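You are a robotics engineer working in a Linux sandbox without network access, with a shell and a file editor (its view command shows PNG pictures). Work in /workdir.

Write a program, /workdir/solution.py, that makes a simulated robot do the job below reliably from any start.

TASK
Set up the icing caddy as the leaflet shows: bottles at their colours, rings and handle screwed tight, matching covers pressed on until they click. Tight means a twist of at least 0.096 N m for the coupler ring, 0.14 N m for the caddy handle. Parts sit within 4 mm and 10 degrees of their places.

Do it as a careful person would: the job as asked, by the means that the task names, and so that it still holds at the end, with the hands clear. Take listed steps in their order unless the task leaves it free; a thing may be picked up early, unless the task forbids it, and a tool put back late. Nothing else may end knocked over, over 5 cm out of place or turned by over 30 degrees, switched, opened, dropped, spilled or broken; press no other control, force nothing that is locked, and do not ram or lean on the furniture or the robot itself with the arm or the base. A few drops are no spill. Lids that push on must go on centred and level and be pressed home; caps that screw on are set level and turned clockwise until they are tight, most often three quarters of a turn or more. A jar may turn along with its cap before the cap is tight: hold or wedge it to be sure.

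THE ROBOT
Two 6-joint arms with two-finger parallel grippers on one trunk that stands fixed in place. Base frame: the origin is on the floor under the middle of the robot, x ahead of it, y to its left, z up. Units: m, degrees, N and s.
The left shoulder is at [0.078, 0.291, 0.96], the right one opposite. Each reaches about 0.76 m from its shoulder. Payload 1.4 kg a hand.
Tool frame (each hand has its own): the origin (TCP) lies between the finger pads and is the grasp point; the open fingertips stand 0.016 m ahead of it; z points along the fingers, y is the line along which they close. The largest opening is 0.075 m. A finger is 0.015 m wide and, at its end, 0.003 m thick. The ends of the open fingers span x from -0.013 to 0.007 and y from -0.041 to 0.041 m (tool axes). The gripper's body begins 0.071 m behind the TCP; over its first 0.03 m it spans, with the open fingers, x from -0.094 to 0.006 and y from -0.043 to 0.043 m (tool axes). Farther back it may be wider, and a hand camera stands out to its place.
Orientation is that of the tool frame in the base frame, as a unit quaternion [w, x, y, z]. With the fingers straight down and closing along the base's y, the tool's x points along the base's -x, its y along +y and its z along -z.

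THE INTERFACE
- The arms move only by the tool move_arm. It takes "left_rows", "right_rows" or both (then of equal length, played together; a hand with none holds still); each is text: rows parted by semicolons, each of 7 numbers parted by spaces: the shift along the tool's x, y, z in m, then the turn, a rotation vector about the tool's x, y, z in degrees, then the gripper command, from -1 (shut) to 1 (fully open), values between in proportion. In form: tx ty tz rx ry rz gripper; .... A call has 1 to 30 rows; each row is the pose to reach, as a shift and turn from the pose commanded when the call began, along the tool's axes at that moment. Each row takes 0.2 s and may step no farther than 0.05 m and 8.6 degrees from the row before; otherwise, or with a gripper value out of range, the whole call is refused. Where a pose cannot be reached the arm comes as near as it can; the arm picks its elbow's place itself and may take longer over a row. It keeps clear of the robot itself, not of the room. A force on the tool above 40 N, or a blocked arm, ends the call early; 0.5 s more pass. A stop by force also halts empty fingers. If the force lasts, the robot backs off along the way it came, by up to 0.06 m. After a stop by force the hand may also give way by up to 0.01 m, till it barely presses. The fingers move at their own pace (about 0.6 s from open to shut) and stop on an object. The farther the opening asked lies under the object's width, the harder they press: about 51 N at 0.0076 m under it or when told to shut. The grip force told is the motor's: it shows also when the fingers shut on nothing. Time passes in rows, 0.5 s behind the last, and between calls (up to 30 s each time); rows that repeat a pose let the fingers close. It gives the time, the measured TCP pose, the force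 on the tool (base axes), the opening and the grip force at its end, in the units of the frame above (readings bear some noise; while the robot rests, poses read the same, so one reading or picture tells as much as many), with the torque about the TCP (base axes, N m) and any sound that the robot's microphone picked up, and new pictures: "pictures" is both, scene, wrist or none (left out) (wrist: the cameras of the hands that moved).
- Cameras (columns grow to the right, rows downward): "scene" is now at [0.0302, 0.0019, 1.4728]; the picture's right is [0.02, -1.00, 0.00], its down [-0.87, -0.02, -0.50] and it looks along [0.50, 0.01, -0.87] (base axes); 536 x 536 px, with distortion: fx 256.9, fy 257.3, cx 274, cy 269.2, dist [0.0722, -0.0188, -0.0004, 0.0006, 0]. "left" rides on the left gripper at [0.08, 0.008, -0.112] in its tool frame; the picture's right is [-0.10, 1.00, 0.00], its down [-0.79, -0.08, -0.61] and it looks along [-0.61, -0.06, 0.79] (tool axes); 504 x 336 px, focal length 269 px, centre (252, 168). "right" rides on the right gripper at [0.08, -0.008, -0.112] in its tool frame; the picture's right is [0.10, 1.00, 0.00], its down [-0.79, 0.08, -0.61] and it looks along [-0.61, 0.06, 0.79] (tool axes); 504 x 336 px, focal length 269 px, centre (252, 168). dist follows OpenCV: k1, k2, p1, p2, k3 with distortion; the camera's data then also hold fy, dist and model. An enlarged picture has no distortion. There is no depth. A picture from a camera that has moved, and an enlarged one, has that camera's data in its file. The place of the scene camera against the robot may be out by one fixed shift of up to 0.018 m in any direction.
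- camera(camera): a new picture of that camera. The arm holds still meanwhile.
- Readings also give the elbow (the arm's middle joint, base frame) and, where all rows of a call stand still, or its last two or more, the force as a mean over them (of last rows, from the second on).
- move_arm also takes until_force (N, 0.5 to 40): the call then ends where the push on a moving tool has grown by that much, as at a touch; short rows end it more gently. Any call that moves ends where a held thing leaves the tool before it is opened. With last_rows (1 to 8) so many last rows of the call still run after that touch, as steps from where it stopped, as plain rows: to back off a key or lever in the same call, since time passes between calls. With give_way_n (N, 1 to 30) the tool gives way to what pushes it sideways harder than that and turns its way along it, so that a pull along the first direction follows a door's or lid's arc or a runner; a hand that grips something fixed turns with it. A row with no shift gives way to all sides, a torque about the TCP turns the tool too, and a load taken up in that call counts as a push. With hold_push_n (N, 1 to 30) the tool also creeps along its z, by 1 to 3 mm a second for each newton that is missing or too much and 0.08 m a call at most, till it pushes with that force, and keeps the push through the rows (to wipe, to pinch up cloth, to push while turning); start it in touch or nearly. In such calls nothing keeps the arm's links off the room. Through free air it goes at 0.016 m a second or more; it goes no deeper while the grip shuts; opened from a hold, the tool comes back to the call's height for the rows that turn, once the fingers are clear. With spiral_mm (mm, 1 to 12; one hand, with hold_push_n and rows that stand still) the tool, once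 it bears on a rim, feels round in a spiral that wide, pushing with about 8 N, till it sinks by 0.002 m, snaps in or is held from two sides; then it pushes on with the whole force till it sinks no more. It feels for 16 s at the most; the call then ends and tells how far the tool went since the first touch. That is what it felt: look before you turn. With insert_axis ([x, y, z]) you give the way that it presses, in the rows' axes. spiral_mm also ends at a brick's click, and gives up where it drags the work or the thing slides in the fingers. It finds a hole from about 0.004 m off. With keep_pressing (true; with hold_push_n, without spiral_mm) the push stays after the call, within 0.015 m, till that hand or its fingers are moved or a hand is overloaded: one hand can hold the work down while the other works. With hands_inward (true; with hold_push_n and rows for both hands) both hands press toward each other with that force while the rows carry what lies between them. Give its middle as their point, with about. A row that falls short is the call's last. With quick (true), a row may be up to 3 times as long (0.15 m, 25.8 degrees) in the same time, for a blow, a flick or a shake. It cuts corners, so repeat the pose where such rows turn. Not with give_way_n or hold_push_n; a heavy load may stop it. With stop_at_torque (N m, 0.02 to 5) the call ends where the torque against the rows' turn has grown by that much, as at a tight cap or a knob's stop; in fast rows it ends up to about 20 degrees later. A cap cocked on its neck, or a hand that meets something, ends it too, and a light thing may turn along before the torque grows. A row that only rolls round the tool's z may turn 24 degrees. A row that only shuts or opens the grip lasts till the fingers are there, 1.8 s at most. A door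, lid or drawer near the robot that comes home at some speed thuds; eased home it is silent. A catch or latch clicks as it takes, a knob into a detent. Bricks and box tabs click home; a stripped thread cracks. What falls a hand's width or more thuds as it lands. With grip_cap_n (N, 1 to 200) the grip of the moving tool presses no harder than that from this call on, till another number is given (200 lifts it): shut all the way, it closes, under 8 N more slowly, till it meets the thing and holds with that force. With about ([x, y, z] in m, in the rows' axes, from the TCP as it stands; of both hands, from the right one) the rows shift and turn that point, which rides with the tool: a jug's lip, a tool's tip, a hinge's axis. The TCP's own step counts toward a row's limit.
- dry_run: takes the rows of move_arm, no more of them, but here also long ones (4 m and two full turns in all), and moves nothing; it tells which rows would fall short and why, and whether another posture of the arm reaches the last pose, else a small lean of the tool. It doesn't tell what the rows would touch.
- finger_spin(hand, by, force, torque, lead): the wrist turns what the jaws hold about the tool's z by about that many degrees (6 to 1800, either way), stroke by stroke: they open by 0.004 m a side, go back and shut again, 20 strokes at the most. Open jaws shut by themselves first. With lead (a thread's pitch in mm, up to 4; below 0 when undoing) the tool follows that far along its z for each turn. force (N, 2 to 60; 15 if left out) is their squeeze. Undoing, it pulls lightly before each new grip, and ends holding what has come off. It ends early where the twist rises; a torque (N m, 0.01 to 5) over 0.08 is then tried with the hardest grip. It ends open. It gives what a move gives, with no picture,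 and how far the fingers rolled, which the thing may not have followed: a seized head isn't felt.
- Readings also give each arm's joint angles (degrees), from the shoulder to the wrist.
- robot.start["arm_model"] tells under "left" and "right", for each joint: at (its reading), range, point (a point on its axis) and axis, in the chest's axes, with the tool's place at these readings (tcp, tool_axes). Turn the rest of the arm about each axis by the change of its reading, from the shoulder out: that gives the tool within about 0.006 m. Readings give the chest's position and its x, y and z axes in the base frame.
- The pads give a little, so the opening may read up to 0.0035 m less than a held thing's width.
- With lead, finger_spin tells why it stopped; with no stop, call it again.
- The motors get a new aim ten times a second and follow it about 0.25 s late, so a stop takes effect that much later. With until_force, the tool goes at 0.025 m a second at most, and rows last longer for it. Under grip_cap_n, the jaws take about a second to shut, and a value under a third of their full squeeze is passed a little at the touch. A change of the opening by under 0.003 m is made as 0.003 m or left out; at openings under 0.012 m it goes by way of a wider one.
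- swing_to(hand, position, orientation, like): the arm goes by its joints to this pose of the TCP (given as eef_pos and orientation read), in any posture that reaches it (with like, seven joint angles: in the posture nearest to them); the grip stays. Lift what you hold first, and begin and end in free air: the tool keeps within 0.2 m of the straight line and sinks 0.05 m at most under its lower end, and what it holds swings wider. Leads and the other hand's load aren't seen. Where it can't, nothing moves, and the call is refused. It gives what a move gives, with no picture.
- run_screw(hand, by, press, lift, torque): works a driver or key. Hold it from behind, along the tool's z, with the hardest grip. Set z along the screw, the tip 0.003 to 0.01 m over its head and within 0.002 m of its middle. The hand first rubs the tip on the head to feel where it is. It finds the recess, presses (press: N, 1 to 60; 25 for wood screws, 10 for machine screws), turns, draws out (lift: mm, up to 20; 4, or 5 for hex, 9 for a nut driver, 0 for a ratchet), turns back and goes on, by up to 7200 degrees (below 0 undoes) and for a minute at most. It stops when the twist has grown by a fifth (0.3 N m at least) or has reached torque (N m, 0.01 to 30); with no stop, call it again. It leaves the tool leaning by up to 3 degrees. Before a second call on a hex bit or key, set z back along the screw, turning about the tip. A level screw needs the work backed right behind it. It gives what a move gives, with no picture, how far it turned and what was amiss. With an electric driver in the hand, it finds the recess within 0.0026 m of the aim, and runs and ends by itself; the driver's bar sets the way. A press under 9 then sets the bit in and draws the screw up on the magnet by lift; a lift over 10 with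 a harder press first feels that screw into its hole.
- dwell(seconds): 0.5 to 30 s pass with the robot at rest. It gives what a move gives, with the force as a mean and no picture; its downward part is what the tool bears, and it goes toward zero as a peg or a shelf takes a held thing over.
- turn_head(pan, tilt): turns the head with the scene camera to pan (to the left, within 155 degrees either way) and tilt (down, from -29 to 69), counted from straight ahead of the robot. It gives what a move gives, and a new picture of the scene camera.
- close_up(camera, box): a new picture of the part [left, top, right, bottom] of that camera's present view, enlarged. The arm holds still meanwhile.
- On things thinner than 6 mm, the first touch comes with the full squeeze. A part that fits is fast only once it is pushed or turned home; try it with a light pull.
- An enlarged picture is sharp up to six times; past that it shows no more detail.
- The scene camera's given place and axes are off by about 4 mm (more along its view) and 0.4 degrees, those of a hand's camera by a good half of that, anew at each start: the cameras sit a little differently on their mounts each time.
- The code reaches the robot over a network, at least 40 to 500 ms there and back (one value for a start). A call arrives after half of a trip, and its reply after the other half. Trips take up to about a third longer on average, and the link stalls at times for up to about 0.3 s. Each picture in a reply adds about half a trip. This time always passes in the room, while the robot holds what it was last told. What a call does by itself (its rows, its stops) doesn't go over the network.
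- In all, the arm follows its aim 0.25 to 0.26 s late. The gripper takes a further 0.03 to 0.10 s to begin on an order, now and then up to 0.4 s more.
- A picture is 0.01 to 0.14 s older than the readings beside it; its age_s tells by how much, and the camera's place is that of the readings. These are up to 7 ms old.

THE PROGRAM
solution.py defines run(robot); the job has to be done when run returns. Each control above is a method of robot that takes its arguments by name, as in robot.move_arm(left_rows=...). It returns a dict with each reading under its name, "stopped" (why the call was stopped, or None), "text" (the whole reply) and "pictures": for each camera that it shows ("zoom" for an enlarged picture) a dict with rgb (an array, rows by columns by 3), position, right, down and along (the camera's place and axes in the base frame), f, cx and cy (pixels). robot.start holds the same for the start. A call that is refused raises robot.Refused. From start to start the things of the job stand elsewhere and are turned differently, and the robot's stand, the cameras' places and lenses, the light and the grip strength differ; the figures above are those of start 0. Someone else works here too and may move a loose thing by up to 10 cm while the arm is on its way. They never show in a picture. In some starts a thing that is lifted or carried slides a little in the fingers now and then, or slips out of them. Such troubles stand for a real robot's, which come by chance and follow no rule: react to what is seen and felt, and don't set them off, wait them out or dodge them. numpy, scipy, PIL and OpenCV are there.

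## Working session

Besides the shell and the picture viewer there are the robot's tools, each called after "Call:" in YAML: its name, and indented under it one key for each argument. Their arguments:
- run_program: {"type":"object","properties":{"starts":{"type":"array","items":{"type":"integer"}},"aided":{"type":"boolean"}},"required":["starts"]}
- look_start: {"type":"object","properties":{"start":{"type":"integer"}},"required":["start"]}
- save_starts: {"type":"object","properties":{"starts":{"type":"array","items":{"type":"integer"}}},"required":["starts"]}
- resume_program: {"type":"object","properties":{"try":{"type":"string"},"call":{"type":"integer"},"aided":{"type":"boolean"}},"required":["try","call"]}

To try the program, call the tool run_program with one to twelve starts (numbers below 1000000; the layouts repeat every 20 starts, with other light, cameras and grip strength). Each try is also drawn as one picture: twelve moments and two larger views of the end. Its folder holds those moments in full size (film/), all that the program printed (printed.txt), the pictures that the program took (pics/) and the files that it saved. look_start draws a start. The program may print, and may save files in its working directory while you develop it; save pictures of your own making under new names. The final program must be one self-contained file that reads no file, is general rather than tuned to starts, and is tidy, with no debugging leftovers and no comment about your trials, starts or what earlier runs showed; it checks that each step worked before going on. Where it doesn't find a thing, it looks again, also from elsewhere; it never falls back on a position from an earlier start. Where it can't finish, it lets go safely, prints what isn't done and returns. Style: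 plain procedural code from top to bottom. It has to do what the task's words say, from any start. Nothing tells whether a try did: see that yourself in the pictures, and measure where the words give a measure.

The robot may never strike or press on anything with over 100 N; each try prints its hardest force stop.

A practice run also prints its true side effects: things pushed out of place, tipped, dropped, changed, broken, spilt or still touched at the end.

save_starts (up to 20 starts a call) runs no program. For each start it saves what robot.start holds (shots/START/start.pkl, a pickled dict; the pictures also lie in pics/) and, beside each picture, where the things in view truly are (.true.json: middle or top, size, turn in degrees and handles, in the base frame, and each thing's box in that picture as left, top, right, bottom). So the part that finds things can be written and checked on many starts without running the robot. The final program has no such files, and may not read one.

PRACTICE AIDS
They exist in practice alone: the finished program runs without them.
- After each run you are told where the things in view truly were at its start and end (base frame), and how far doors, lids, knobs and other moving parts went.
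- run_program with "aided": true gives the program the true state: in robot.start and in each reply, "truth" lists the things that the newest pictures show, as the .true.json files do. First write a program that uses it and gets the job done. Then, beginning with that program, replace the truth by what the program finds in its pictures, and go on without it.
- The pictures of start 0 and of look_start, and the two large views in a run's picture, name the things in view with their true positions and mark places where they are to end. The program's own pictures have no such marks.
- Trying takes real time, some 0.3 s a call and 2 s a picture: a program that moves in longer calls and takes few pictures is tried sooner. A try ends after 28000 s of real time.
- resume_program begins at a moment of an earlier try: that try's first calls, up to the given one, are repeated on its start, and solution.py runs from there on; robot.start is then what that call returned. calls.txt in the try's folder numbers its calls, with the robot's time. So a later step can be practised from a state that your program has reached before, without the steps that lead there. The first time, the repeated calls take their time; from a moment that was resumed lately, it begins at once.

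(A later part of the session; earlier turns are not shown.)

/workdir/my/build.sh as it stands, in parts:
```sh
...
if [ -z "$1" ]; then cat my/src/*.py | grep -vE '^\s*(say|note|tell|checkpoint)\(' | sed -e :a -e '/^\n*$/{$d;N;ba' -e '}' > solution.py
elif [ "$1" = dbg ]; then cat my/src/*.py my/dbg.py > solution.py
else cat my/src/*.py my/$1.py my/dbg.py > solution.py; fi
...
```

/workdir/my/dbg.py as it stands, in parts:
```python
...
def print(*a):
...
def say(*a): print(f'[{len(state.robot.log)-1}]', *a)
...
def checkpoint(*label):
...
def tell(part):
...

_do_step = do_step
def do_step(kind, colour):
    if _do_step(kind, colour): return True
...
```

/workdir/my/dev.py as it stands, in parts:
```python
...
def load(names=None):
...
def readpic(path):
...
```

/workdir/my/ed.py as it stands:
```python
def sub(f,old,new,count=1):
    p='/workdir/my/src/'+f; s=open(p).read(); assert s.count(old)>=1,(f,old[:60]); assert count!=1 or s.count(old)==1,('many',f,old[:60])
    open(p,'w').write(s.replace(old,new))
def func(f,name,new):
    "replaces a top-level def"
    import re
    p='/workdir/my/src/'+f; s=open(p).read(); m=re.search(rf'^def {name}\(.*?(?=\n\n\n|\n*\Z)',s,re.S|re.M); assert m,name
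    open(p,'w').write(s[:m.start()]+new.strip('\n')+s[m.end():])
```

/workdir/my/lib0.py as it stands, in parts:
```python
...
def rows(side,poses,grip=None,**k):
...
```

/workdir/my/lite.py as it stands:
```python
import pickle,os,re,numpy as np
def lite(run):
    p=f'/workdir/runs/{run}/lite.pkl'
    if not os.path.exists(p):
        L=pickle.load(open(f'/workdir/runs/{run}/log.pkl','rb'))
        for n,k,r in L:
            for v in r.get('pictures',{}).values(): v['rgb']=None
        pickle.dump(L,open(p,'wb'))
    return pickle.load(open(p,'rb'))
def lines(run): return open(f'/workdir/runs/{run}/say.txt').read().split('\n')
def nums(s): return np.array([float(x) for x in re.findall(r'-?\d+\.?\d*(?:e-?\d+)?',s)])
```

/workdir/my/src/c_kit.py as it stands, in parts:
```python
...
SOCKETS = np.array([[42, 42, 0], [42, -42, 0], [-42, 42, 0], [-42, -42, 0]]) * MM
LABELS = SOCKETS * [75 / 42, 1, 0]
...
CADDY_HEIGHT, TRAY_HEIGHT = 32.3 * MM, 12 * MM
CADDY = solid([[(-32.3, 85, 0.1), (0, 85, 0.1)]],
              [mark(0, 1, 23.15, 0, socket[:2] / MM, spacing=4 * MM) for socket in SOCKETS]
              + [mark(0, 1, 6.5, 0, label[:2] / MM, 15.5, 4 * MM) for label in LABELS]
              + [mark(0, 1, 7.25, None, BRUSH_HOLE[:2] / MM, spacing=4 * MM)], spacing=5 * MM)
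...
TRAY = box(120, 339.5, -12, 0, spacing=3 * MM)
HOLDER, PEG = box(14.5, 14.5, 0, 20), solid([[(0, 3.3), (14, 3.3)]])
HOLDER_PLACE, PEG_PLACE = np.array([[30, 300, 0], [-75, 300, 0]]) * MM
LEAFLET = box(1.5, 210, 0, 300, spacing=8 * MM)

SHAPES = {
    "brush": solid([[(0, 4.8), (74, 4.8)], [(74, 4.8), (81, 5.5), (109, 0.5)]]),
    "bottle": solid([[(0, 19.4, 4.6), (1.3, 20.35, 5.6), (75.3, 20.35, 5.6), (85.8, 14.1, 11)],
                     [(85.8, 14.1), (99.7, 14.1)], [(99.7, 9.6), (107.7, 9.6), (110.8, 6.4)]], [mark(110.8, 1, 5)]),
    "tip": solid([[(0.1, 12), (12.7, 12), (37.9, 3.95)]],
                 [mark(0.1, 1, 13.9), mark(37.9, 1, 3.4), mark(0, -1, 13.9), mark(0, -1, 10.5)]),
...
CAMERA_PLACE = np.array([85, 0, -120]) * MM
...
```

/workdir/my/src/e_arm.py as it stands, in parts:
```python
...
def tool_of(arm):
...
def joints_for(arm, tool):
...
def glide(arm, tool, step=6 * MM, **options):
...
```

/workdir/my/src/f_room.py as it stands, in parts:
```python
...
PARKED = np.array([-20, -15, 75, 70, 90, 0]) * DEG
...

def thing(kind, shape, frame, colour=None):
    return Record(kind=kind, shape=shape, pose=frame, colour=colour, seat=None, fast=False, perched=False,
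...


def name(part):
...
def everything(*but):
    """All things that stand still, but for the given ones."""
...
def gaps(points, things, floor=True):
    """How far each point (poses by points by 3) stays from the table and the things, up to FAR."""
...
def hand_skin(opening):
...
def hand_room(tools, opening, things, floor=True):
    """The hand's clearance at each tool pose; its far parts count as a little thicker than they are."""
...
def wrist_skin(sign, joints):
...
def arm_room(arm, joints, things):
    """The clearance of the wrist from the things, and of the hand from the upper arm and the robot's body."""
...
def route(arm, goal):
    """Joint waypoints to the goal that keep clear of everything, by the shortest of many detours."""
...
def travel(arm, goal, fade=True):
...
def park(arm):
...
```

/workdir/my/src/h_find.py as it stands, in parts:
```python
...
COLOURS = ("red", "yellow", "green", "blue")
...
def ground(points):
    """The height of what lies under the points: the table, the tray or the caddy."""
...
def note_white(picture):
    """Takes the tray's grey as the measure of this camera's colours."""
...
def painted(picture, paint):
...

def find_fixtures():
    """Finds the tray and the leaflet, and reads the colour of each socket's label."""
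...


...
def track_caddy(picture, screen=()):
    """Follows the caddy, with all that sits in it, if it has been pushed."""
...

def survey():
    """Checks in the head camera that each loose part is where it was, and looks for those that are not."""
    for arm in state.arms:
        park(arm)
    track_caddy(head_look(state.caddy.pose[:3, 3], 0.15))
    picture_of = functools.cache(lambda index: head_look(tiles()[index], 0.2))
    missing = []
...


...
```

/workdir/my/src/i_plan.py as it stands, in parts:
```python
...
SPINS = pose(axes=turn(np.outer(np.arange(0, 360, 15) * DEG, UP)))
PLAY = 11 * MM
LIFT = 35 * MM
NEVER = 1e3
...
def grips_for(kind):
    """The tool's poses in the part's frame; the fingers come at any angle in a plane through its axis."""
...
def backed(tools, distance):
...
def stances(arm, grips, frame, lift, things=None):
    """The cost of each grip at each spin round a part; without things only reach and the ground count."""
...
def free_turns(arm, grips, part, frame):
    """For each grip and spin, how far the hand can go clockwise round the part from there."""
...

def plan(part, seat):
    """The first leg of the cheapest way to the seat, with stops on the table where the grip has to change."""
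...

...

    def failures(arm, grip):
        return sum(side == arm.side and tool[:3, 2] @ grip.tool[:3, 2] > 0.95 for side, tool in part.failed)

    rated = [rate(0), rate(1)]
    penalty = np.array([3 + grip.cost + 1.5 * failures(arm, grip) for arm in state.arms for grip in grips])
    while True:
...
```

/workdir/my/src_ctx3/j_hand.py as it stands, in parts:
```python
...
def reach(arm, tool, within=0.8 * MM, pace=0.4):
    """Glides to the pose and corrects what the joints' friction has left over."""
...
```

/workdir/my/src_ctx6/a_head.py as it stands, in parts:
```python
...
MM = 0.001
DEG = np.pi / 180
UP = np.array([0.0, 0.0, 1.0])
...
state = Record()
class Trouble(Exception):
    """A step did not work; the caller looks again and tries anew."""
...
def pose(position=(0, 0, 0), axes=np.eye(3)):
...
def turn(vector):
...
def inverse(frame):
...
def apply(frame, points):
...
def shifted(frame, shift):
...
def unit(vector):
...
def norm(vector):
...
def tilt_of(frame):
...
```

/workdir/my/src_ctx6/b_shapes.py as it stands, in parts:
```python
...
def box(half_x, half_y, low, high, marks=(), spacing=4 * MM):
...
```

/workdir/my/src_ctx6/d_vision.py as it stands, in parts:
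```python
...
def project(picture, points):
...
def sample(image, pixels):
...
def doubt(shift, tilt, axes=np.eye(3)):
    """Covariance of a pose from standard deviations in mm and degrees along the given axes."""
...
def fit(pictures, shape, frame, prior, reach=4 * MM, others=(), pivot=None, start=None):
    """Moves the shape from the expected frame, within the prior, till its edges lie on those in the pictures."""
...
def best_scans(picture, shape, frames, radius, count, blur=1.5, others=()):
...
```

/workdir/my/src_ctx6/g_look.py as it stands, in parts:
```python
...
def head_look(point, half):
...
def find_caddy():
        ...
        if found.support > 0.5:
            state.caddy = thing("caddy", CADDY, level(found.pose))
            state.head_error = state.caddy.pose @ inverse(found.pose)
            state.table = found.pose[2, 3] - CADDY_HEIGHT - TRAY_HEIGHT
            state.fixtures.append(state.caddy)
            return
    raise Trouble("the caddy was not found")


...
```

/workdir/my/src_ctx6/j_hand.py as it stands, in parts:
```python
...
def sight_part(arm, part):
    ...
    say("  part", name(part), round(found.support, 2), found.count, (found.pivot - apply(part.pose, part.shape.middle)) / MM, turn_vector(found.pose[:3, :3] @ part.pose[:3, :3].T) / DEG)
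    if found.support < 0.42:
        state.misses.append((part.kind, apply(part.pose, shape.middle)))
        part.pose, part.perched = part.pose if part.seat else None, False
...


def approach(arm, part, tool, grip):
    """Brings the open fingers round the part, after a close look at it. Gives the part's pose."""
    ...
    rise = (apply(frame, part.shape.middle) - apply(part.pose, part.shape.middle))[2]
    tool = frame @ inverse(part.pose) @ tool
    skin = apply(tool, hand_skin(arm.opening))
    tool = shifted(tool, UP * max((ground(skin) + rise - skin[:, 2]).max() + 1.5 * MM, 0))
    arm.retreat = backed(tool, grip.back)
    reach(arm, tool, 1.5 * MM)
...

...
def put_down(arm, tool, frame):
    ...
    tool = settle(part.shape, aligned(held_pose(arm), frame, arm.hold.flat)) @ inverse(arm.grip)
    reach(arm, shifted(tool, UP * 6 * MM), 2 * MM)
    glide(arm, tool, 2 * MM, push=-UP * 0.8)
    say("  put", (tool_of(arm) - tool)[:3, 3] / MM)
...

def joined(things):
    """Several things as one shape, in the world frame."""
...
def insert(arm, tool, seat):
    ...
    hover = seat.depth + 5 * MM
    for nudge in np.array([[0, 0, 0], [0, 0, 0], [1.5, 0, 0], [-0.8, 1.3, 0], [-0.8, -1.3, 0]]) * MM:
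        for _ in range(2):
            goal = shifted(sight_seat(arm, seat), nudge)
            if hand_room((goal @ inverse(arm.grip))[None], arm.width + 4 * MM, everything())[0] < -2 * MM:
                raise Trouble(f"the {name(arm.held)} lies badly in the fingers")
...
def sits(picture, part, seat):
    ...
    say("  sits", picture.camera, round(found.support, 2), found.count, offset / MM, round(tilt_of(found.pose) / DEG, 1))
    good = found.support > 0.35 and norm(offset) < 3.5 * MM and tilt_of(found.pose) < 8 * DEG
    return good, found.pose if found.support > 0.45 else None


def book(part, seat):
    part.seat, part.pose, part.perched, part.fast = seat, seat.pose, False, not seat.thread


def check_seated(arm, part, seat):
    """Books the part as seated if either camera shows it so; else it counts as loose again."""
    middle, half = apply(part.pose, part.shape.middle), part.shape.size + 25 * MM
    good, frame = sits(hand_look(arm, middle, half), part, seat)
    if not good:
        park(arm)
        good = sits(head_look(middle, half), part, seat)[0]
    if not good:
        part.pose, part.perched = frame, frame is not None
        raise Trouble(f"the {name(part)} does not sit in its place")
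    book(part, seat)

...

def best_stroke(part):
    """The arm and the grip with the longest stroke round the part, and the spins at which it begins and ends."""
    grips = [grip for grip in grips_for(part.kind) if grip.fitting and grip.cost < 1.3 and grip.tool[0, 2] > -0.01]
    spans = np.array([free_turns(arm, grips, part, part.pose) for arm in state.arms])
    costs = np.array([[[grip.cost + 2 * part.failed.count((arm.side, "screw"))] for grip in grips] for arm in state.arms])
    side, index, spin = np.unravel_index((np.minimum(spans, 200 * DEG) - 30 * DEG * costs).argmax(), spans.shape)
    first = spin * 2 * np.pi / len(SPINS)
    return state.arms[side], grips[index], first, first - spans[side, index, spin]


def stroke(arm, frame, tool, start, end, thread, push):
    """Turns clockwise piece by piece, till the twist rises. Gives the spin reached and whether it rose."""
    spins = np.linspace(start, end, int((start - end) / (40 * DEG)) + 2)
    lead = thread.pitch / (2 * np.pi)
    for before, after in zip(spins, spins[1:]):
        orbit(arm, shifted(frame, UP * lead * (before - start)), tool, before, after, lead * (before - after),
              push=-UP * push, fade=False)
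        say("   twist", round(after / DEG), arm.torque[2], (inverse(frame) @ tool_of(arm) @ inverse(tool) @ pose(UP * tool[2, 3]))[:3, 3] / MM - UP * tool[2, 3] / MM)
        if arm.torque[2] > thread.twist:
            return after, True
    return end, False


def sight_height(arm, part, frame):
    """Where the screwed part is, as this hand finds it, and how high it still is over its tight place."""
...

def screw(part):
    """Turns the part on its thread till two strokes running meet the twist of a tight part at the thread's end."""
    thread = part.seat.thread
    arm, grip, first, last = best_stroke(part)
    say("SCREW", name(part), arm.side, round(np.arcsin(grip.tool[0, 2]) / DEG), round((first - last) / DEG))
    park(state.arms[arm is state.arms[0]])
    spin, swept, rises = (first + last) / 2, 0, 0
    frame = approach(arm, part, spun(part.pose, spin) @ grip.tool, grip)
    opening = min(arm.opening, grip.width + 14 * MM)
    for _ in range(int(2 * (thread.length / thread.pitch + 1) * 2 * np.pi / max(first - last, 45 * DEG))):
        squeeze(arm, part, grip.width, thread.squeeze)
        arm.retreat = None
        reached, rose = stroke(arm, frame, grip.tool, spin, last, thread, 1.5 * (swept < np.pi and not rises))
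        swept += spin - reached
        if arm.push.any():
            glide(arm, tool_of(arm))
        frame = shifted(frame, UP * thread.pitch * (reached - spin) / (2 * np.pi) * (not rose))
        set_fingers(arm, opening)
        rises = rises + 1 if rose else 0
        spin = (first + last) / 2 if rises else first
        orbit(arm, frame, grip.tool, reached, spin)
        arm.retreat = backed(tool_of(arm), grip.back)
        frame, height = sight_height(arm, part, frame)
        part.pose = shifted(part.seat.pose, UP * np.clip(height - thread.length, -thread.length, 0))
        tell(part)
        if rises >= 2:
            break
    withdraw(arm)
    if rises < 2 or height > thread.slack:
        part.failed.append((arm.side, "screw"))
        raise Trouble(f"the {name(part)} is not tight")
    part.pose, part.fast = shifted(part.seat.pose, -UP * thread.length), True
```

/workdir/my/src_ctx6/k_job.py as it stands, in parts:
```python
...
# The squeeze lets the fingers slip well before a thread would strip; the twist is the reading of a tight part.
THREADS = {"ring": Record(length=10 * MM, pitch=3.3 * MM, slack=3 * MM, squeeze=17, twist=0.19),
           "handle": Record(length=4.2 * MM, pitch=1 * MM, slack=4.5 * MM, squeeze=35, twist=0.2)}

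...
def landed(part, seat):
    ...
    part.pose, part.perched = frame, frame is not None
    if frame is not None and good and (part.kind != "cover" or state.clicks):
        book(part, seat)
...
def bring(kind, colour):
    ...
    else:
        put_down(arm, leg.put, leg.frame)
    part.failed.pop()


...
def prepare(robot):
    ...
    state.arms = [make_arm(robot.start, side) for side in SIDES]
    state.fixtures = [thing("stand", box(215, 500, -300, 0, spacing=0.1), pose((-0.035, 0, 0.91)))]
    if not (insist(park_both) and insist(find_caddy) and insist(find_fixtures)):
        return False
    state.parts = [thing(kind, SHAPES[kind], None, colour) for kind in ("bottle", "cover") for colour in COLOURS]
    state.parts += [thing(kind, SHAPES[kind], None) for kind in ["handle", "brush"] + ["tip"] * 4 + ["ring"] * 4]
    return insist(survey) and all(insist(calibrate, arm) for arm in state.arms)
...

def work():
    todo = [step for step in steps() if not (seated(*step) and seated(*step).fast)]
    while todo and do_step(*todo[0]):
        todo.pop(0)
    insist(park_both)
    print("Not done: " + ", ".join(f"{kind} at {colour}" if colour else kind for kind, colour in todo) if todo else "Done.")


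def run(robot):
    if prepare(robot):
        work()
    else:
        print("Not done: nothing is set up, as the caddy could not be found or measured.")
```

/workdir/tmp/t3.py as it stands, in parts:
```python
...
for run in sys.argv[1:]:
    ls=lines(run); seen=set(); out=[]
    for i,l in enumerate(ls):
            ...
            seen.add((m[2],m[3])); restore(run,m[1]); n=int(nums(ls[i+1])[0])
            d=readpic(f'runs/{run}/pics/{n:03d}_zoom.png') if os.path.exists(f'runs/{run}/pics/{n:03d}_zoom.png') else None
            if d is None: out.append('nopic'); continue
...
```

```bash
cd /workdir && python3 - <<'E'
s=open('tmp/t3.py').read()
s=s.replace("    ls=lines(run);","    L=pickle.load(open(f'runs/{run}/log.pkl','rb')); ls=lines(run);")
s=s.replace("d=readpic(f'runs/{run}/pics/{n:03d}_zoom.png') if os.path.exists(f'runs/{run}/pics/{n:03d}_zoom.png') else None","d=dict(L[n][2]['pictures']['zoom']); d['rgb']=cv2.imdecode(d['rgb'],1)")
open('tmp/t3.py','w').write(s)
E
python3 tmp/t3.py 027_start{0,2,7,8,10,12,14,18}
```

```text
027_start0 t:0 0.31 d1.0 t1.8| t:0 0.31 d1.8 t1.3| t:1 0.38 d0.3 t1.0| t:1 0.41 d1.6 t3.4| r:1 0.6 d0.6 t0.5| r:1 0.62 d1.2 t0.5| r:1 0.63 d0.4 t2.0| r:1 0.75 d0.6 t1.1|
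027_start2 t:0 0.25 d0.5 t1.6| t:1 0.36 d0.3 t1.3| t:0 0.32 d0.2 t1.8| t:0 0.3 d0.4 t1.6| r:1 0.66 d0.5 t0.3| r:1 0.65 d0.7 t1.0| r:1 0.65 d0.8 t1.5|
027_start7 t:0 0.32 d0.2 t1.8| t:0 0.31 d0.3 t1.3| t:1 0.36 d0.3 t1.4| t:0 0.3 d0.4 t1.1| r:1 0.58 d0.4 t0.4| r:1 0.52 d0.9 t0.1| r:1 0.72 d0.3 t0.6|
027_start8 t:0 0.33 d2.0 t1.0| t:0 0.31 d0.2 t1.1| t:1 0.36 d0.3 t0.9| t:0 0.34 d0.6 t1.6| r:1 0.63 d0.6 t0.5| r:1 0.63 d1.1 t0.3| r:1 0.66 d0.8 t0.4| r:1 0.7 d0.4 t0.3|
027_start10 t:0 0.35 d0.5 t1.8| t:0 0.33 d0.1 t0.9| t:1 0.35 d0.3 t0.5| t:1 0.36 d1.3 t2.9| r:1 0.61 d0.4 t0.8| r:1 0.64 d0.6 t0.5| r:1 0.69 d0.4 t0.2| r:1 0.68 d0.4 t0.6|
027_start12 t:0 0.33 d1.6 t1.7| t:0 0.28 d0.6 t1.5| t:0 0.33 d0.3 t1.1| t:1 0.36 d1.5 t2.4| r:1 0.6 d1.0 t0.2| r:1 0.62 d0.7 t0.6| r:1 0.65 d0.6 t0.4| r:1 0.67 d0.5 t0.5|
027_start14 t:0 0.27 d0.3 t0.8| t:0 0.25 d1.9 t1.5| t:0 0.33 d0.5 t0.7| t:1 0.36 d0.3 t1.9| r:1 0.57 d1.4 t1.1| r:1 0.69 d0.5 t0.9| r:1 0.69 d0.4 t0.3| r:1 0.65 d0.4 t0.6|
027_start18 t:0 0.34 d1.5 t1.4| t:0 0.31 d0.6 t3.5| t:0 0.35 d1.4 t3.4| t:1 0.38 d1.7 t2.9| r:1 0.55 d0.5 t0.5| r:1 0.6 d0.6 t1.3| r:1 0.59 d0.4 t0.5| r:1 0.64 d0.3 t2.1|
```

```bash
cd /workdir && python3 - <<'E'
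import sys,glob; sys.path.insert(0,'my')
from lite import *
import collections
D=collections.defaultdict(list)
for run in glob.glob('runs/027_*'):
    for l in lines(run[5:]):
        if 'CHECKPOINT' in l: kind=l.split()[3]
        for key in ('sits left','sits right','sits scene',' part ',' held ',' seat ',' height '):
            if key in l and l.startswith('['): D[key.split()[0]+('H' if 'scene' in key else ''),kind].append(nums(l)[1])
for k in sorted(D): print(k,len(D[k]),np.sort(D[k])[:9],np.median(D[k]))
E
```

```text
('height', 'handle') 50 [0.72 0.73 0.73 0.73 0.73 0.73 0.73 0.73 0.73] 0.75
('height', 'ring') 280 [0.33 0.38 0.39 0.39 0.4  0.44 0.44 0.45 0.45] 0.7
('held', 'bottle') 116 [0.51 0.54 0.54 0.55 0.55 0.55 0.56 0.56 0.56] 0.61
('held', 'brush') 22 [0.65 0.68 0.68 0.68 0.7  0.7  0.73 0.73 0.73] 0.74
('held', 'cover') 41 [0.51 0.54 0.7  0.71 0.72 0.73 0.75 0.75 0.76] 0.8
('held', 'handle') 4 [0.73 0.76 0.76 0.77] 0.76
('held', 'ring') 76 [0.68 0.68 0.68 0.69 0.7  0.7  0.7  0.7  0.71] 0.745
('held', 'tip') 413 [0.54 0.56 0.56 0.57 0.58 0.58 0.58 0.58 0.58] 0.7
('part', 'bottle') 66 [0.24 0.46 0.53 0.59 0.61 0.62 0.62 0.62 0.62] 0.71
('part', 'brush') 11 [0.6  0.61 0.62 0.62 0.63 0.68 0.69 0.69 0.69] 0.68
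('part', 'cover') 35 [0.   0.   0.   0.57 0.67 0.71 0.72 0.73 0.74] 0.78
('part', 'handle') 8 [0.59 0.6  0.66 0.7  0.74 0.76 0.76 0.78] 0.72
('part', 'ring') 103 [0.64 0.64 0.65 0.65 0.65 0.66 0.66 0.66 0.66] 0.72
('part', 'tip') 71 [0.16 0.28 0.33 0.39 0.44 0.46 0.54 0.54 0.58] 0.7
('seat', 'bottle') 140 [0.42 0.49 0.53 0.55 0.57 0.59 0.62 0.63 0.63] 0.71
('seat', 'brush') 33 [0.69 0.7  0.7  0.71 0.71 0.71 0.71 0.71 0.72] 0.72
('seat', 'cover') 55 [0.51 0.54 0.55 0.55 0.56 0.57 0.57 0.57 0.58] 0.66
('seat', 'handle') 5 [0.   0.   0.   0.   0.79] 0.0
('seat', 'ring') 373 [0.4  0.45 0.49 0.54 0.55 0.55 0.55 0.55 0.55] 0.7
('seat', 'tip') 433 [0.35 0.39 0.4  0.47 0.48 0.48 0.48 0.48 0.5 ] 0.62
('sits', 'bottle') 40 [0.62 0.65 0.65 0.65 0.66 0.66 0.66 0.67 0.68] 0.72
('sits', 'brush') 11 [0.59 0.63 0.65 0.66 0.66 0.66 0.66 0.67 0.67] 0.66
('sits', 'cover') 17 [0.72 0.73 0.75 0.76 0.79 0.79 0.8  0.8  0.81] 0.81
('sits', 'handle') 4 [0.73 0.74 0.76 0.78] 0.75
('sits', 'ring') 30 [0.61 0.63 0.64 0.65 0.66 0.66 0.66 0.67 0.68] 0.695
('sits', 'tip') 39 [0.58 0.59 0.6  0.61 0.62 0.62 0.63 0.64 0.64] 0.72
('sitsH', 'cover') 3 [0.75 0.78 0.79] 0.78
('sitsH', 'handle') 1 [0.65] 0.65
('sitsH', 'ring') 2 [0.62 0.64] 0.63
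('sitsH', 'tip') 6 [0.57 0.59 0.61 0.62 0.7  0.7 ] 0.615
```

```bash
cd /workdir && python3 - <<'E'
import sys; sys.path.insert(0,'my')
from ed import *
J='j_hand.py'
sub(J,'''    if found.support < 0.42:
''','''    if found.count < 20:
        raise Trouble(f"the {name(part)} is hidden from the hand's camera")
    if found.support < 0.42:
''')
sub(J,'''def approach(arm''','''def off_ground(tool, opening, margin):
    """The tool's pose, raised where the hand would come nearer to the ground than the margin."""
    skin = apply(tool, hand_skin(opening))
    return shifted(tool, UP * max((ground(skin) - skin[:, 2]).max() + margin, 0))


def approach(arm''')
sub(J,'''    tool = frame @ inverse(part.pose) @ tool
    skin = apply(tool, hand_skin(arm.opening))
    tool = shifted(tool, UP * max((ground(skin) + rise - skin[:, 2]).max() + 1.5 * MM, 0))
''','''    tool = off_ground(frame @ inverse(part.pose) @ tool, arm.opening, rise + 1.5 * MM)
''')
sub(J,'''    reach(arm, shifted(tool, UP * 6 * MM), 2 * MM)
''','''    tool = off_ground(tool, arm.width, 0)
    reach(arm, shifted(tool, UP * 6 * MM), 2 * MM)
''')
sub(J,'''    for nudge in np.array([[0, 0, 0], [0, 0, 0], [1.5, 0, 0], [-0.8, 1.3, 0], [-0.8, -1.3, 0]]) * MM:
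        for _ in range(2):
            goal = shifted(sight_seat(arm, seat), nudge)
''','''    away = unit((seat.pose[:3, 3] - apply(tool, CAMERA_PLACE)) * [1, 1, 0])
    for nudge in NUDGES @ [away, np.cross(UP, away)]:
        for _ in range(2):
            goal = shifted(sight_seat(arm, seat), nudge)
''')
sub(J,'''def joined(things):''','''# Where a part is tried, from the place seen: along the camera's line of sight, which is the less sure, and across.
NUDGES = np.array([[-0.7, 0], [-2.5, 0], [1.3, 0], [-0.7, 1.3], [-0.7, -1.3], [-4, 0]]) * MM


def joined(things):''')
sub(J,'''    good = found.support > 0.35 and norm(offset) < 3.5 * MM and tilt_of(found.pose) < 8 * DEG
    return good, found.pose if found.support > 0.45 else None
''','''    if found.support < 0.47:
        return False, None
    return norm(offset) < 3.5 * MM and tilt_of(found.pose) < 8 * DEG, found.pose
''')
sub(J,'''    part.seat, part.pose, part.perched, part.fast = seat, seat.pose, False, not seat.thread
''','''    part.seat, part.pose, part.perched, part.fast, part.failed = seat, seat.pose, False, not seat.thread, []
''')
sub(J,'''    book(part, seat)


# ---''','''    book(part, seat)


def confirm(part):
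    """Checks that a part which only rests on its seat is still there."""
    middle, seat = apply(part.pose, part.shape.middle), part.seat
    if not sits(head_look(middle, 0.06), part, seat)[0]:
        arm = state.arms[int(middle[1] < 0)]
        travel(arm, views_of(arm, middle, 1)[0])
        part.seat = None
        check_seated(arm, part, seat)
        park(arm)


# ---''')
func(J,'best_stroke','''
def best_stroke(part):
    """The arm and the grip with the longest stroke round the part, and the spins at which it begins and ends."""
    grips = [grip for grip in grips_for(part.kind) if grip.fitting and grip.cost < 1.3 and grip.tool[0, 2] > -0.01]
    spans = np.array([free_turns(arm, grips, part, part.pose) for arm in state.arms])
    costs = np.array([[[grip.cost + failures(part, arm, grip)] for grip in grips] for arm in state.arms])
    merits = np.where(spans > 0, np.minimum(spans, 200 * DEG) - 30 * DEG * costs, -NEVER)
    if merits.max() <= -NEVER:
        raise Trouble(f"there is no room to turn the {name(part)}")
    side, index, spin = np.unravel_index(merits.argmax(), spans.shape)
    first = spin * 2 * np.pi / len(SPINS)
    return state.arms[side], grips[index], first, first - spans[side, index, spin]
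''')
func(J,'stroke','''
def stroke(arm, frame, tool, start, end, thread, push):
    """Turns clockwise in short pieces, till the twist rises or the fingers slide off. Gives the spin reached."""
    spins = np.linspace(start, end, int((start - end) / (13.9 * DEG)) + 2)
    lead = thread.pitch / (2 * np.pi)
    for before, after in zip(spins, spins[1:]):
        orbit(arm, shifted(frame, UP * lead * (before - start)), tool, before, after, lead * (before - after),
              push=-UP * push, fade=False)
        astray = (tool_of(arm) - spun(frame, after) @ tool)[:2, 3]
        say("   twist", round(after / DEG), arm.torque[2], astray / MM)
        if arm.torque[2] > thread.twist or norm(astray) > 6 * MM:
            break
    return after
''')
func(J,'screw','''
def screw(part):
    """Turns the part on its thread till two strokes have met the twist of a tight part at the thread's end."""
    thread = part.seat.thread
    arm, grip, first, last = best_stroke(part)
    say("SCREW", name(part), arm.side, round(np.arcsin(grip.tool[0, 2]) / DEG), round((first - last) / DEG))
    park(state.arms[arm is state.arms[0]])
    part.failed.append((arm.side, grip.tool))
    spin, swept = (first + last) / 2, 0
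    frame = approach(arm, part, spun(part.pose, spin) @ grip.tool, grip)
    opening = min(arm.opening, grip.width + 14 * MM)
    for _ in range(int(2 * (thread.length / thread.pitch + 1) * 2 * np.pi / max(first - last, 45 * DEG))):
        squeeze(arm, part, grip.width, thread.squeeze)
        arm.retreat = None
        starting = swept < np.pi and len(part.failed) == 1
        reached = stroke(arm, frame, grip.tool, spin, last, thread, 1.5 * starting)
        rose, swept = arm.torque[2] > thread.twist, swept + spin - reached
        if starting:
            glide(arm, tool_of(arm))
        frame = shifted(frame, UP * thread.pitch * (reached - spin) / (2 * np.pi))
        set_fingers(arm, opening)
        spin = (first + last) / 2 if reached > last + 20 * DEG or rose else first
        orbit(arm, frame, grip.tool, reached, spin)
        arm.retreat = backed(tool_of(arm), grip.back)
        frame, height = sight_height(arm, part, frame)
        part.pose = shifted(part.seat.pose, UP * np.clip(height - thread.length, -thread.length, 0))
        part.rises += rose and height < thread.slack
        tell(part)
        if part.rises >= 2:
            part.pose, part.fast = shifted(part.seat.pose, -UP * thread.length), True
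            break
    withdraw(arm)
    if not part.fast:
        raise Trouble(f"the {name(part)} is not tight yet")
''')
I='i_plan.py'
sub(I,'''    def failures(arm, grip):
        return sum(side == arm.side and tool[:3, 2] @ grip.tool[:3, 2] > 0.95 for side, tool in part.failed)

''','')
sub(I,'1.5 * failures(arm, grip)','1.5 * failures(part, arm, grip)')
sub(I,'''def plan(part''','''def failures(part, arm, grip):
    return sum(side == arm.side and tool[:3, 2] @ grip.tool[:3, 2] > 0.95 for side, tool in part.failed)


def plan(part''')
K='k_job.py'
sub(K,'squeeze=17, twist=0.19','squeeze=17, twist=0.21')
sub(K,'squeeze=35, twist=0.2)','squeeze=26, twist=0.28)')
sub(K,'''    survey()
    seat, slipped''','''    survey()
    if kind == "ring":
        confirm(seated("tip", colour))
    seat, slipped''')
sub(K,'''        put_down(arm, leg.put, leg.frame)
    part.failed.pop()
''','''        put_down(arm, leg.put, leg.frame)
        part.failed.pop()
''')
func(K,'do_step','''
def finished(step):
    part = seated(*step)
    return part is not None and part.fast
''')
func(K,'work','''
def work():
    """Goes through the steps. Within one kind of part, a place that gives trouble waits for the others."""
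    tries = dict.fromkeys(steps(), 0)
    while todo := [step for step in tries if not finished(step)]:
        step = min((step for step in todo if step[0] == todo[0][0]), key=lambda step: tries[step] // 5)
        if tries[step] == 15:
            break
        tries[step] += 1
        checkpoint(*step)
        if seated(*step):
            attempt(screw, seated(*step))
        else:
            attempt(bring, *step)
    insist(park_both)
    names = [f"{kind} at {colour}" if colour else kind for kind, colour in todo]
    print("Not done: " + ", ".join(names) if todo else "Done.")
''')
sub(K,'''frame is not None and good and (part''','''good and (part''')
H='h_find.py'
func(H,'find_fixtures','''
def find_tray(picture):
    """Finds the tray under the caddy, and with it the brush's holder and the handle's peg."""
    centre = state.caddy.pose[:3, 3] - UP * CADDY_HEIGHT
    frames = [pose(centre, turn(UP * yaw * DEG)) for yaw in np.arange(-12, 12.1, 0.5)]
    frame = best_scans(picture, TRAY, frames, 0.08, 1)[0]
    state.tray.pose = fit([picture], TRAY, frame, doubt([5, 5, 0.01], [0.01, 0.01, 1])).pose
    state.holder.pose, state.peg.pose = state.tray.pose @ pose([HOLDER_PLACE, PEG_PLACE])


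def find_fixtures():
    """Finds the tray and the leaflet, and reads the colour of each socket's label."""
    caddy = state.caddy.pose
    wide = head_look(apply(caddy, [0.15, 0, 0]), 0.42)
    find_tray(wide)
    frames = [pose((caddy[0, 3] + x, caddy[1, 3], state.table), turn(UP * yaw * DEG) @ turn([0, 30 * DEG, 0]))
              for x in (0.2, 0.24, 0.28) for yaw in range(-20, 21)]
    fits = [fit([wide], LEAFLET, frame, doubt([20, 20, 1], [0.1, 2, 3]), 6 * MM, pivot=frame[:3, 3])
            for frame in best_scans(wide, LEAFLET, frames, 0.08, 6)]
    state.leaflet.pose = max(fits, key=lambda one: one.support).pose
    note_white(wide)
    shares = [sample(painted(wide, colour).astype(np.float32), project(wide, apply(caddy, LABELS))) for colour in COLOURS]
    state.sockets = dict(zip(COLOURS, SOCKETS[linear_sum_assignment(shares, maximize=True)[1]]))
''')
sub(H,'''    track_caddy(head_look(state.caddy.pose[:3, 3], 0.15))
''','''    before = state.caddy.pose[:3, 3]
    track_caddy(head_look(before, 0.15))
    if norm(state.caddy.pose[:3, 3] - before) > 5 * MM:
        find_tray(head_look(before + [0.15, 0, 0], 0.42))
''')
sub('g_look.py','''            state.caddy = thing("caddy", CADDY, level(found.pose))
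''','''            state.caddy.pose = level(found.pose)
''')
sub('g_look.py','''            state.fixtures.append(state.caddy)
''','')
sub(K,'''    state.fixtures = [thing("stand", box(215, 500, -300, 0, spacing=0.1), pose((-0.035, 0, 0.91)))]
''','''    state.caddy, state.tray, state.leaflet, state.holder, state.peg = state.fixtures = [
        thing("caddy", CADDY), thing("tray", TRAY), thing("leaflet", LEAFLET), thing("holder", HOLDER), thing("peg", PEG)]
    state.fixtures.append(thing("stand", STAND, pose((-0.035, 0, 0.91))))
''')
sub(K,'''thing(kind, SHAPES[kind], None, colour)''','''thing(kind, SHAPES[kind], colour=colour)''')
sub(K,'''thing(kind, SHAPES[kind], None) for''','''thing(kind, SHAPES[kind]) for''')
sub('f_room.py','def thing(kind, shape, frame, colour=None)','def thing(kind, shape, frame=None, colour=None)')
sub('c_kit.py','''LEAFLET = box(1.5, 210, 0, 300, spacing=8 * MM)
''','''LEAFLET = box(1.5, 210, 0, 300, spacing=8 * MM)
STAND = box(215, 500, -300, 0, spacing=0.1)
''')
s=open('my/dbg.py').read(); s=s[:s.index('\n_do_step = do_step')]; open('my/dbg.py','w').write(s)
E
my/build.sh dbg
cat > my/t_seq.py <<'E'
# plans the whole job offline from a first checkpoint, with ideal execution
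import sys; sys.path.insert(0,'/workdir/my')
from t_plan import *
import os
log=[]; ns['say']=lambda *a: log.append(a)
for run in sys.argv[1:]:
    restore(run,min(int(f[:-4]) for f in os.listdir(f'/workdir/runs/{run}/ck'))); out=[]; t=time.time()
    todo=steps()
    for kind,colour in todo:
        legs=[]
        try:
            for _ in range(5):
                part=min((p for p in state.parts if p.kind==kind and p.colour in (None,colour) and not p.seat and p.pose is not None),key=lambda p:(tilt_of(p.pose)>.3,p.pose[0,3]))
                seat=seat_for(kind,colour); leg=plan(part,seat); a=log[-1]; legs.append(f'{a[2][0]}{a[3]}'+(f'({a[4]:.0f})' if a[4]>7 else ''))
                arm=leg.arm; arm.width=leg.grip.width+.012; arm.motors=PARKED-arm.model[:6]
                route(arm,joints_for(arm,backed(leg.pick,leg.grip.back))[0])
                arm.motors=joints_for(arm,shifted(leg.pick,UP*LIFT))[0]-arm.model[:6]; arm.held=part; arm.grip=inverse(leg.pick)@part.pose; arm.width=leg.grip.width
                try: route(arm,joints_for(arm,shifted(leg.put,UP*(seat.lift if leg.last else LIFT)))[0])
                finally: arm.held=None
                part.pose=leg.frame
                if leg.last: break
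            book(part,seat)
            if seat.thread:
                arm,grip,a,b=best_stroke(part); legs.append(f's{np.degrees(a-b):.0f}'); part.pose=shifted(part.pose,-UP*seat.thread.length)
        except (Trouble,ValueError) as e:
            legs.append('FAIL '+str(e)); book(part,seat)
        out.append(kind[:2]+':'+','.join(legs))
    print(run,round(time.time()-t),*out,flush=True)
E
(python3 my/t_seq.py 027_start{0,2,3,6,7,8} > tmp/f1.txt 2>&1 & python3 my/t_seq.py 027_start{9,10,12,14,18} > tmp/f2.txt 2>&1; wait); cat tmp/f1.txt tmp/f2.txt
```

```text
undefined experiment in run
1874 solution.py
027_start0 53 br:l30 bo:l40 bo:l-100(11),l50 bo:r30 bo:l30 ti:l50 ti:l40 ti:l40 ti:r-60(14) ri:r40,s120 ri:r30,s135 ri:r20,s195 ri:r20,s210 co:r-50(10),l60 co:r70 co:r40 co:FAIL no grip reaches the blue cover ha:l70,s135
027_start2 45 br:l30 bo:l40 bo:l30 bo:l20 bo:l30 ti:l30 ti:l30 ti:r40(9) ti:l-90(14),r70 ri:l30,s210 ri:l30,s150 ri:r30,s195 ri:r20,s195 co:r50 co:r-80(13),r50 co:FAIL no grip reaches the green cover co:r-40 ha:l60,s150
027_start3 43 br:l30 bo:l130(14),r60 bo:l30 bo:l30 bo:l120(10),l60 ti:l40 ti:l50 ti:r20 ti:r110(16),r70(7) ri:r30,s120 ri:r30,s150 ri:r20,s165 ri:r20,s195 co:r100(10),r60 co:r-50 co:r40 co:r90(11),r60 ha:l50,s135
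027_start6 35 br:l30 bo:l50 bo:r30 bo:FAIL no grip reaches the blue bottle bo:l30 ti:l40 ti:r20 ti:r20 ti:r-100(13),l70 ri:r30,s120 ri:r20,s150 ri:r20,s195 ri:r20,s195 co:r-40 co:r-40 co:r-40 co:r70 ha:r60,s150
027_start7 38 br:l30 bo:l30 bo:l30 bo:r40 bo:l30 ti:l30 ti:r30 ti:r110(16),r70 ti:FAIL no grip reaches the tip ri:l50,s150 ri:r30,s135 ri:r30,s195 ri:r20,s195 co:r40 co:r-40 co:r40 co:r40 ha:l-90(10),l50,s135
027_start8 33 br:l30 bo:l40 bo:l30 bo:l20 bo:l110(9),l60 ti:l40 ti:l40 ti:r20 ti:r20 ri:r40,s135 ri:r30,s135 ri:r20,s195 ri:r20,s210 co:r-40(10),l40 co:r40 co:r-50 co:r40 ha:l50,s135
027_start9 44 br:l30 bo:l40 bo:r40 bo:r40 bo:l30 ti:l40 ti:r-110(13),r70 ti:r110(17),r70 ti:r110(15),r70(7) ri:r40,s135 ri:r30,s135 ri:r20,s195 ri:FAIL no grip reaches the ring co:FAIL no grip reaches the red cover co:FAIL no grip reaches the yellow cover co:r60 co:r60(7) ha:l70,s135
027_start10 46 br:l30 bo:l40 bo:l-90(10),l50 bo:l-100(11),r-40 bo:l30 ti:l50 ti:r30 ti:r20 ti:r30 ri:r30,s120 ri:r30,s150 ri:r20,s195 ri:r20,s210 co:r70 co:r-40 co:r40 co:FAIL no grip reaches the blue cover ha:l60,s135
027_start12 49 br:l30 bo:l110(14),l50 bo:l30 bo:l20 bo:l30 ti:l50 ti:l40 ti:r30 ti:r120(19),r70(7) ri:r30,s135 ri:r30,s150 ri:r20,s195 ri:r20,s195 co:r90(10),r60 co:FAIL no grip reaches the yellow cover co:r40 co:r40 ha:l50,s135
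027_start14 46 br:l30 bo:l50 bo:l-100(10),l50 bo:FAIL no grip reaches the blue bottle bo:l30 ti:l50 ti:r20 ti:r30 ti:r30 ri:r30,s150 ri:r20,s195 ri:r20,s195 ri:r20,s195 co:FAIL no grip reaches the red cover co:FAIL no grip reaches the yellow cover co:r40 co:r100(10),r60 ha:r50,s150
027_start18 55 br:l40 bo:r50 bo:r30 bo:r30 bo:l30 ti:l50 ti:r30 ti:r110(16),r70(7) ti:r140(13),l70 ri:r20,s165 ri:r20,s195 ri:r20,s195 ri:r20,s195 co:r-70(8) co:r-80(12),l60 co:r40 co:r100(10),l60 ha:l-80(10),r50,s165
```

```bash
cd /workdir
python3 - <<'E'
s=open('/workdir/my/t_seq.py').read()
s=s.replace("legs.append('FAIL '+str(e)); book(part,seat)","legs.append('FAIL '+str(e)); pickle.dump(({k:v for k,v in state.__dict__.items()},part,seat),open(f'/workdir/tmp/fail_{run[9:]}_{kind}_{colour}.pkl','wb')); book(part,seat)")
open('/workdir/my/t_seq.py','w').write(s)
E
rm -f tmp/fail_*; (python3 my/t_seq.py 027_start{0,2,6,7} > tmp/f1.txt 2>&1 & python3 my/t_seq.py 027_start{9,10,12,14} > tmp/f2.txt 2>&1; wait)
cat > my/t_why.py <<'E'
import sys; sys.path.insert(0,'/workdir/my')
from t_plan import *
for f in sys.argv[1:]:
    d,part,seat=pickle.load(open(f,'rb')); state.__dict__.update(d); grips=grips_for(part.kind); things=everything(part)
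    print(f[9:-4],apply(part.pose,part.shape.middle)*1e3,'axis az',round(np.degrees(np.arctan2(part.pose[1,2],part.pose[0,2]))),'tilt',round(np.degrees(tilt_of(part.pose))),'caddy y',round(state.caddy.pose[1,3]*1e3))
    for arm in state.arms:
        c,T=stances(arm,grips,part.pose,LIFT,None); call=stances(arm,grips,part.pose,LIFT,things)[0]; r,k=np.nonzero(c<NEVER); rows=[]
        for a,b in zip(r,k):
            g=grips[a]; t=T[a,b]; ways=np.array([t,shifted(t,UP*LIFT),backed(t,g.back)]); q=joints_for(arm,ways)[0]
            rooms={name(o):min(hand_room(ways,g.width+PLAY,[o],False).min(),gaps(wrist_skin(arm.sign,q)+arm.model[18:],[o],False).min()-.008) for o in things}; rooms['self']=arm_room(arm,q,[state.peg]).min()
            w=sorted(rooms,key=rooms.get); rows.append((rooms[w[0]],w[0],rooms[w[1]],w[1],np.degrees(q[0]).round()))
        rows.sort(key=lambda x:-x[0]); print('   ',arm.side,len(rows),'free',(call<NEVER).sum(),[(round(a*1e3),b,round(c*1e3),d,q.astype(int).tolist()) for a,b,c,d,q in rows[:2]])
E
python3 my/t_why.py tmp/fail_*
```

```text
0_cover_blue [ 687.3 -230.4  769.5] axis az -96 tilt 88 caddy y -28
    left 0 free 0 []Traceback (most recent call last):
  File "/workdir/my/t_why.py", line 10, in <module>
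    rooms={name(o):min(hand_room(ways,g.width+PLAY,[o],False).min(),gaps(wrist_skin(arm.sign,q)+arm.model[18:],[o],False).min()-.008) for o in things}; rooms['self']=arm_room(arm,q,[state.peg]).min()
                                                                                                                                                                                      ^^^^^^^^^
AttributeError: 'types.SimpleNamespace' object has no attribute 'peg'
```

```bash
cd /workdir && sed -i 's/\[state.peg\]/[]/' my/t_why.py && python3 my/t_why.py tmp/fail_*
```

```text
0_cover_blue [ 687.3 -230.4  769.5] axis az -96 tilt 88 caddy y -28
    left 0 free 0 []
    right 1 free 0 [(11, 'leaflet', 21, 'tray', [4, 70, 46, 34, 97, 97])]
10_cover_blue [ 677.5 -190.4  776.4] axis az -91 tilt 89 caddy y -33
    left 0 free 0 []
    right 0 free 0 []
12_cover_yellow [ 721.  -214.6  770.7] axis az 72 tilt 90 caddy y -16
    left 0 free 0 []
    right 0 free 0 []
14_bottle_blue [271.9 146.5 792. ] axis az 180 tilt 90 caddy y -63
    left 2 free 0 [(-63, 'stand', -51, 'self', [67, 28, 129, 49, 111, -111]), (-85, 'self', -78, 'stand', [72, 28, 134, 42, 118, -107])]
    right 11 free 0 [(-45, 'stand', -10, 'self', [73, 50, 77, 52, 89, -107]), (-46, 'stand', -17, 'self', [71, 39, 99, 26, 85, -108])]
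14_cover_red [ 684.1 -250.5  781.8] axis az 137 tilt 87 caddy y -63
    left 0 free 0 []
    right 7 free 0 [(-2, 'leaflet', 0, 'yellow bottle', [7, 66, 55, 25, 109, 49]), (-2, 'leaflet', 0, 'yellow bottle', [7, 65, 56, 25, 109, 49])]
14_cover_yellow [ 593.5 -137.7  792.8] axis az 125 tilt 90 caddy y -63
    left 1 free 0 [(-18, 'caddy', -18, 'red bottle', [40, 72, 46, 11, 88, -21])]
    right 24 free 0 [(-8, 'red cover', -3, 'tip', [14, 59, 59, 45, 94, 70]), (-8, 'red cover', -3, 'tip', [14, 60, 58, 44, 94, 70])]
2_cover_green [ 653.4 -175.7  768.5] axis az 163 tilt 90 caddy y 80
    left 0 free 0 []
    right 14 free 0 [(-6, 'blue cover', 11, 'tray', [11, 61, 63, 24, 92, 31]), (-7, 'blue cover', 8, 'tray', [13, 55, 79, 5, 98, 32])]
6_bottle_blue [274.6 214.  784.2] axis az 166 tilt 90 caddy y -72
    left 21 free 0 [(-6, 'handle', 3, 'stand', [19, 29, 119, 41, 90, 5]), (-6, 'handle', 1, 'stand', [19, 26, 123, 31, 91, 5])]
    right 5 free 0 [(-30, 'stand', 22, 'caddy', [66, 62, 57, 49, 68, -100]), (-43, 'stand', 18, 'self', [70, 60, 61, 45, 79, -96])]
7_tip_blue [ 694.9 -223.3  768.9] axis az -2 tilt 109 caddy y 18
    left 0 free 0 []
    right 1 free 0 [(9, 'red cover', 22, 'blue cover', [6, 71, 42, 33, 85, 18])]
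9_cover_red [ 687.3 -225.3  771.4] axis az 124 tilt 90 caddy y -22
    left 0 free 0 []
    right 4 free 0 [(-2, 'leaflet', 0, 'tray', [17, 77, 41, 39, 114, -108]), (-2, 'leaflet', 11, 'yellow cover', [15, 78, 34, 48, 104, -109])]
9_cover_yellow [ 651.2 -143.7  771.8] axis az -72 tilt 89 caddy y -22
    left 0 free 0 []
    right 0 free 0 []
9_ring_blue [ 491.6 -211.8  776.2] axis az -69 tilt 180 caddy y -22
    left 0 free 0 []
    right 0 free 0 []
```

```bash
cd /workdir && cat > tmp/t4.py <<'E'
import sys; sys.path.insert(0,'/workdir/my')
from t_plan import *
import os
for run in ['027_start%d'%s for s in (0,2,3,6,7,8,9,10,12,14,18)]:
    restore(run,min(int(f[:-4]) for f in os.listdir(f'/workdir/runs/{run}/ck')))
    print(run,round(state.table*1e3),[(p.colour,round((apply(p.pose,p.shape.middle)[2]-state.table)*1e3),round(np.degrees(tilt_of(p.pose))),round(np.degrees(np.arctan2(p.pose[2,1],p.pose[2,0]))%90)) for p in state.parts if p.kind=='bottle' and tilt_of(p.pose)>.3])
E
python3 tmp/t4.py; grep -E "bottle|width" runs/027_start14/say.txt | head -30 | cut -c1-150
```

```text
027_start0 753 [('red', 21, 90, 2)]
027_start2 753 []
027_start3 757 [('yellow', 21, 90, 90), ('green', 41, 66, 0)]
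027_start6 764 [('blue', 21, 90, 1)]
027_start7 759 []
027_start8 757 [('green', 43, 63, 90)]
027_start9 756 []
027_start10 761 [('red', 21, 90, 1), ('blue', 21, 90, 1)]
027_start12 755 [('yellow', 31, 79, 2)]
027_start14 765 [('red', 21, 91, 1), ('blue', 27, 90, 46)]
027_start18 768 []
[13] search red bottle 0.68 (array([0.34, 0.07, 0.79]), np.float64(90.0))
[13] search yellow bottle 0.74 (array([0.52, 0.17, 0.78]), np.float64(0.0))
[13] search green bottle 0.7 (array([0.52, 0.09, 0.78]), np.float64(0.0))
[13] search blue bottle 0.71 (array([0.33, 0.15, 0.79]), np.float64(89.0))
[83]   width 9.0 9.6
=== CHECKPOINT 98 bottle yellow t 281
[107] PLAN yellow bottle left 50 4.2 1 [  4.  48.  77.  47.  40. -82.] [ 50.  59.  58.  24. 125.  37.]
[111]   part yellow bottle 0.73 177 [-0.1   1.33 -1.94] [ 0.02 -0.11  0.34]
[114]   width 39.3 41.0
=== CHECKPOINT 150 bottle red t 418
[159] PLAN red bottle left -100 10.1 2 [ 38.  38. 101.  46.  83.  52.] [ 3. 54. 69. 60. 81. 63.]
[163]   part red bottle 0.73 180 [-2.04 -1.98  0.04] [-0.97  0.77 -0.12]
[166]   width 39.3 41.0
=== CHECKPOINT 171 bottle red t 464
[189] PLAN red bottle right 100 9.6 2 [ 56.  36. 102.  39.  80. -94.] [ 29.  14. 137.  23.  81. -60.]
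[194]   part red bottle 0.59 211 [-0.97  1.44 -1.33] [-1.86  3.67 -0.3 ]
[197]   width 39.3 41.0
=== CHECKPOINT 206 bottle red t 553
[215] PLAN red bottle right 50 4.2 1 [ 47.  48. 103.  59. 115. -34.] [ 38.  37. 100.  -2. 118.  26.]
[219]   part red bottle 0.24 192 [-0.26  0.02  0.3 ] [-2.79  2.58  0.77]
Setback: the red bottle is not where it was.
=== CHECKPOINT 219 bottle red t 573
[234] search red bottle 0.67 (array([ 0.29, -0.14,  0.79]), np.float64(89.0))
[234] PLAN red bottle right 60 6.6 1 [ 55.  52.  85.  66. 106. -30.] [ 40.  34. 110. -19. 124.  23.]
[238]   part red bottle 0.73 161 [-1.42 -0.24 -0.33] [-0.44  1.26  0.07]
[242]   width 39.3 41.0
=== CHECKPOINT 255 bottle blue t 655
[264] PLAN blue bottle left -100 13.5 2 [ 33.  25. 123.  40.  85.  32.] [ 61.  58.  63.  66.  94. -28.]
[268]   part blue bottle 0.73 239 [-1.68 -1.92 -0.16] [-1.67  0.15 -0.2 ]
[270]   width 39.3 28.4
```

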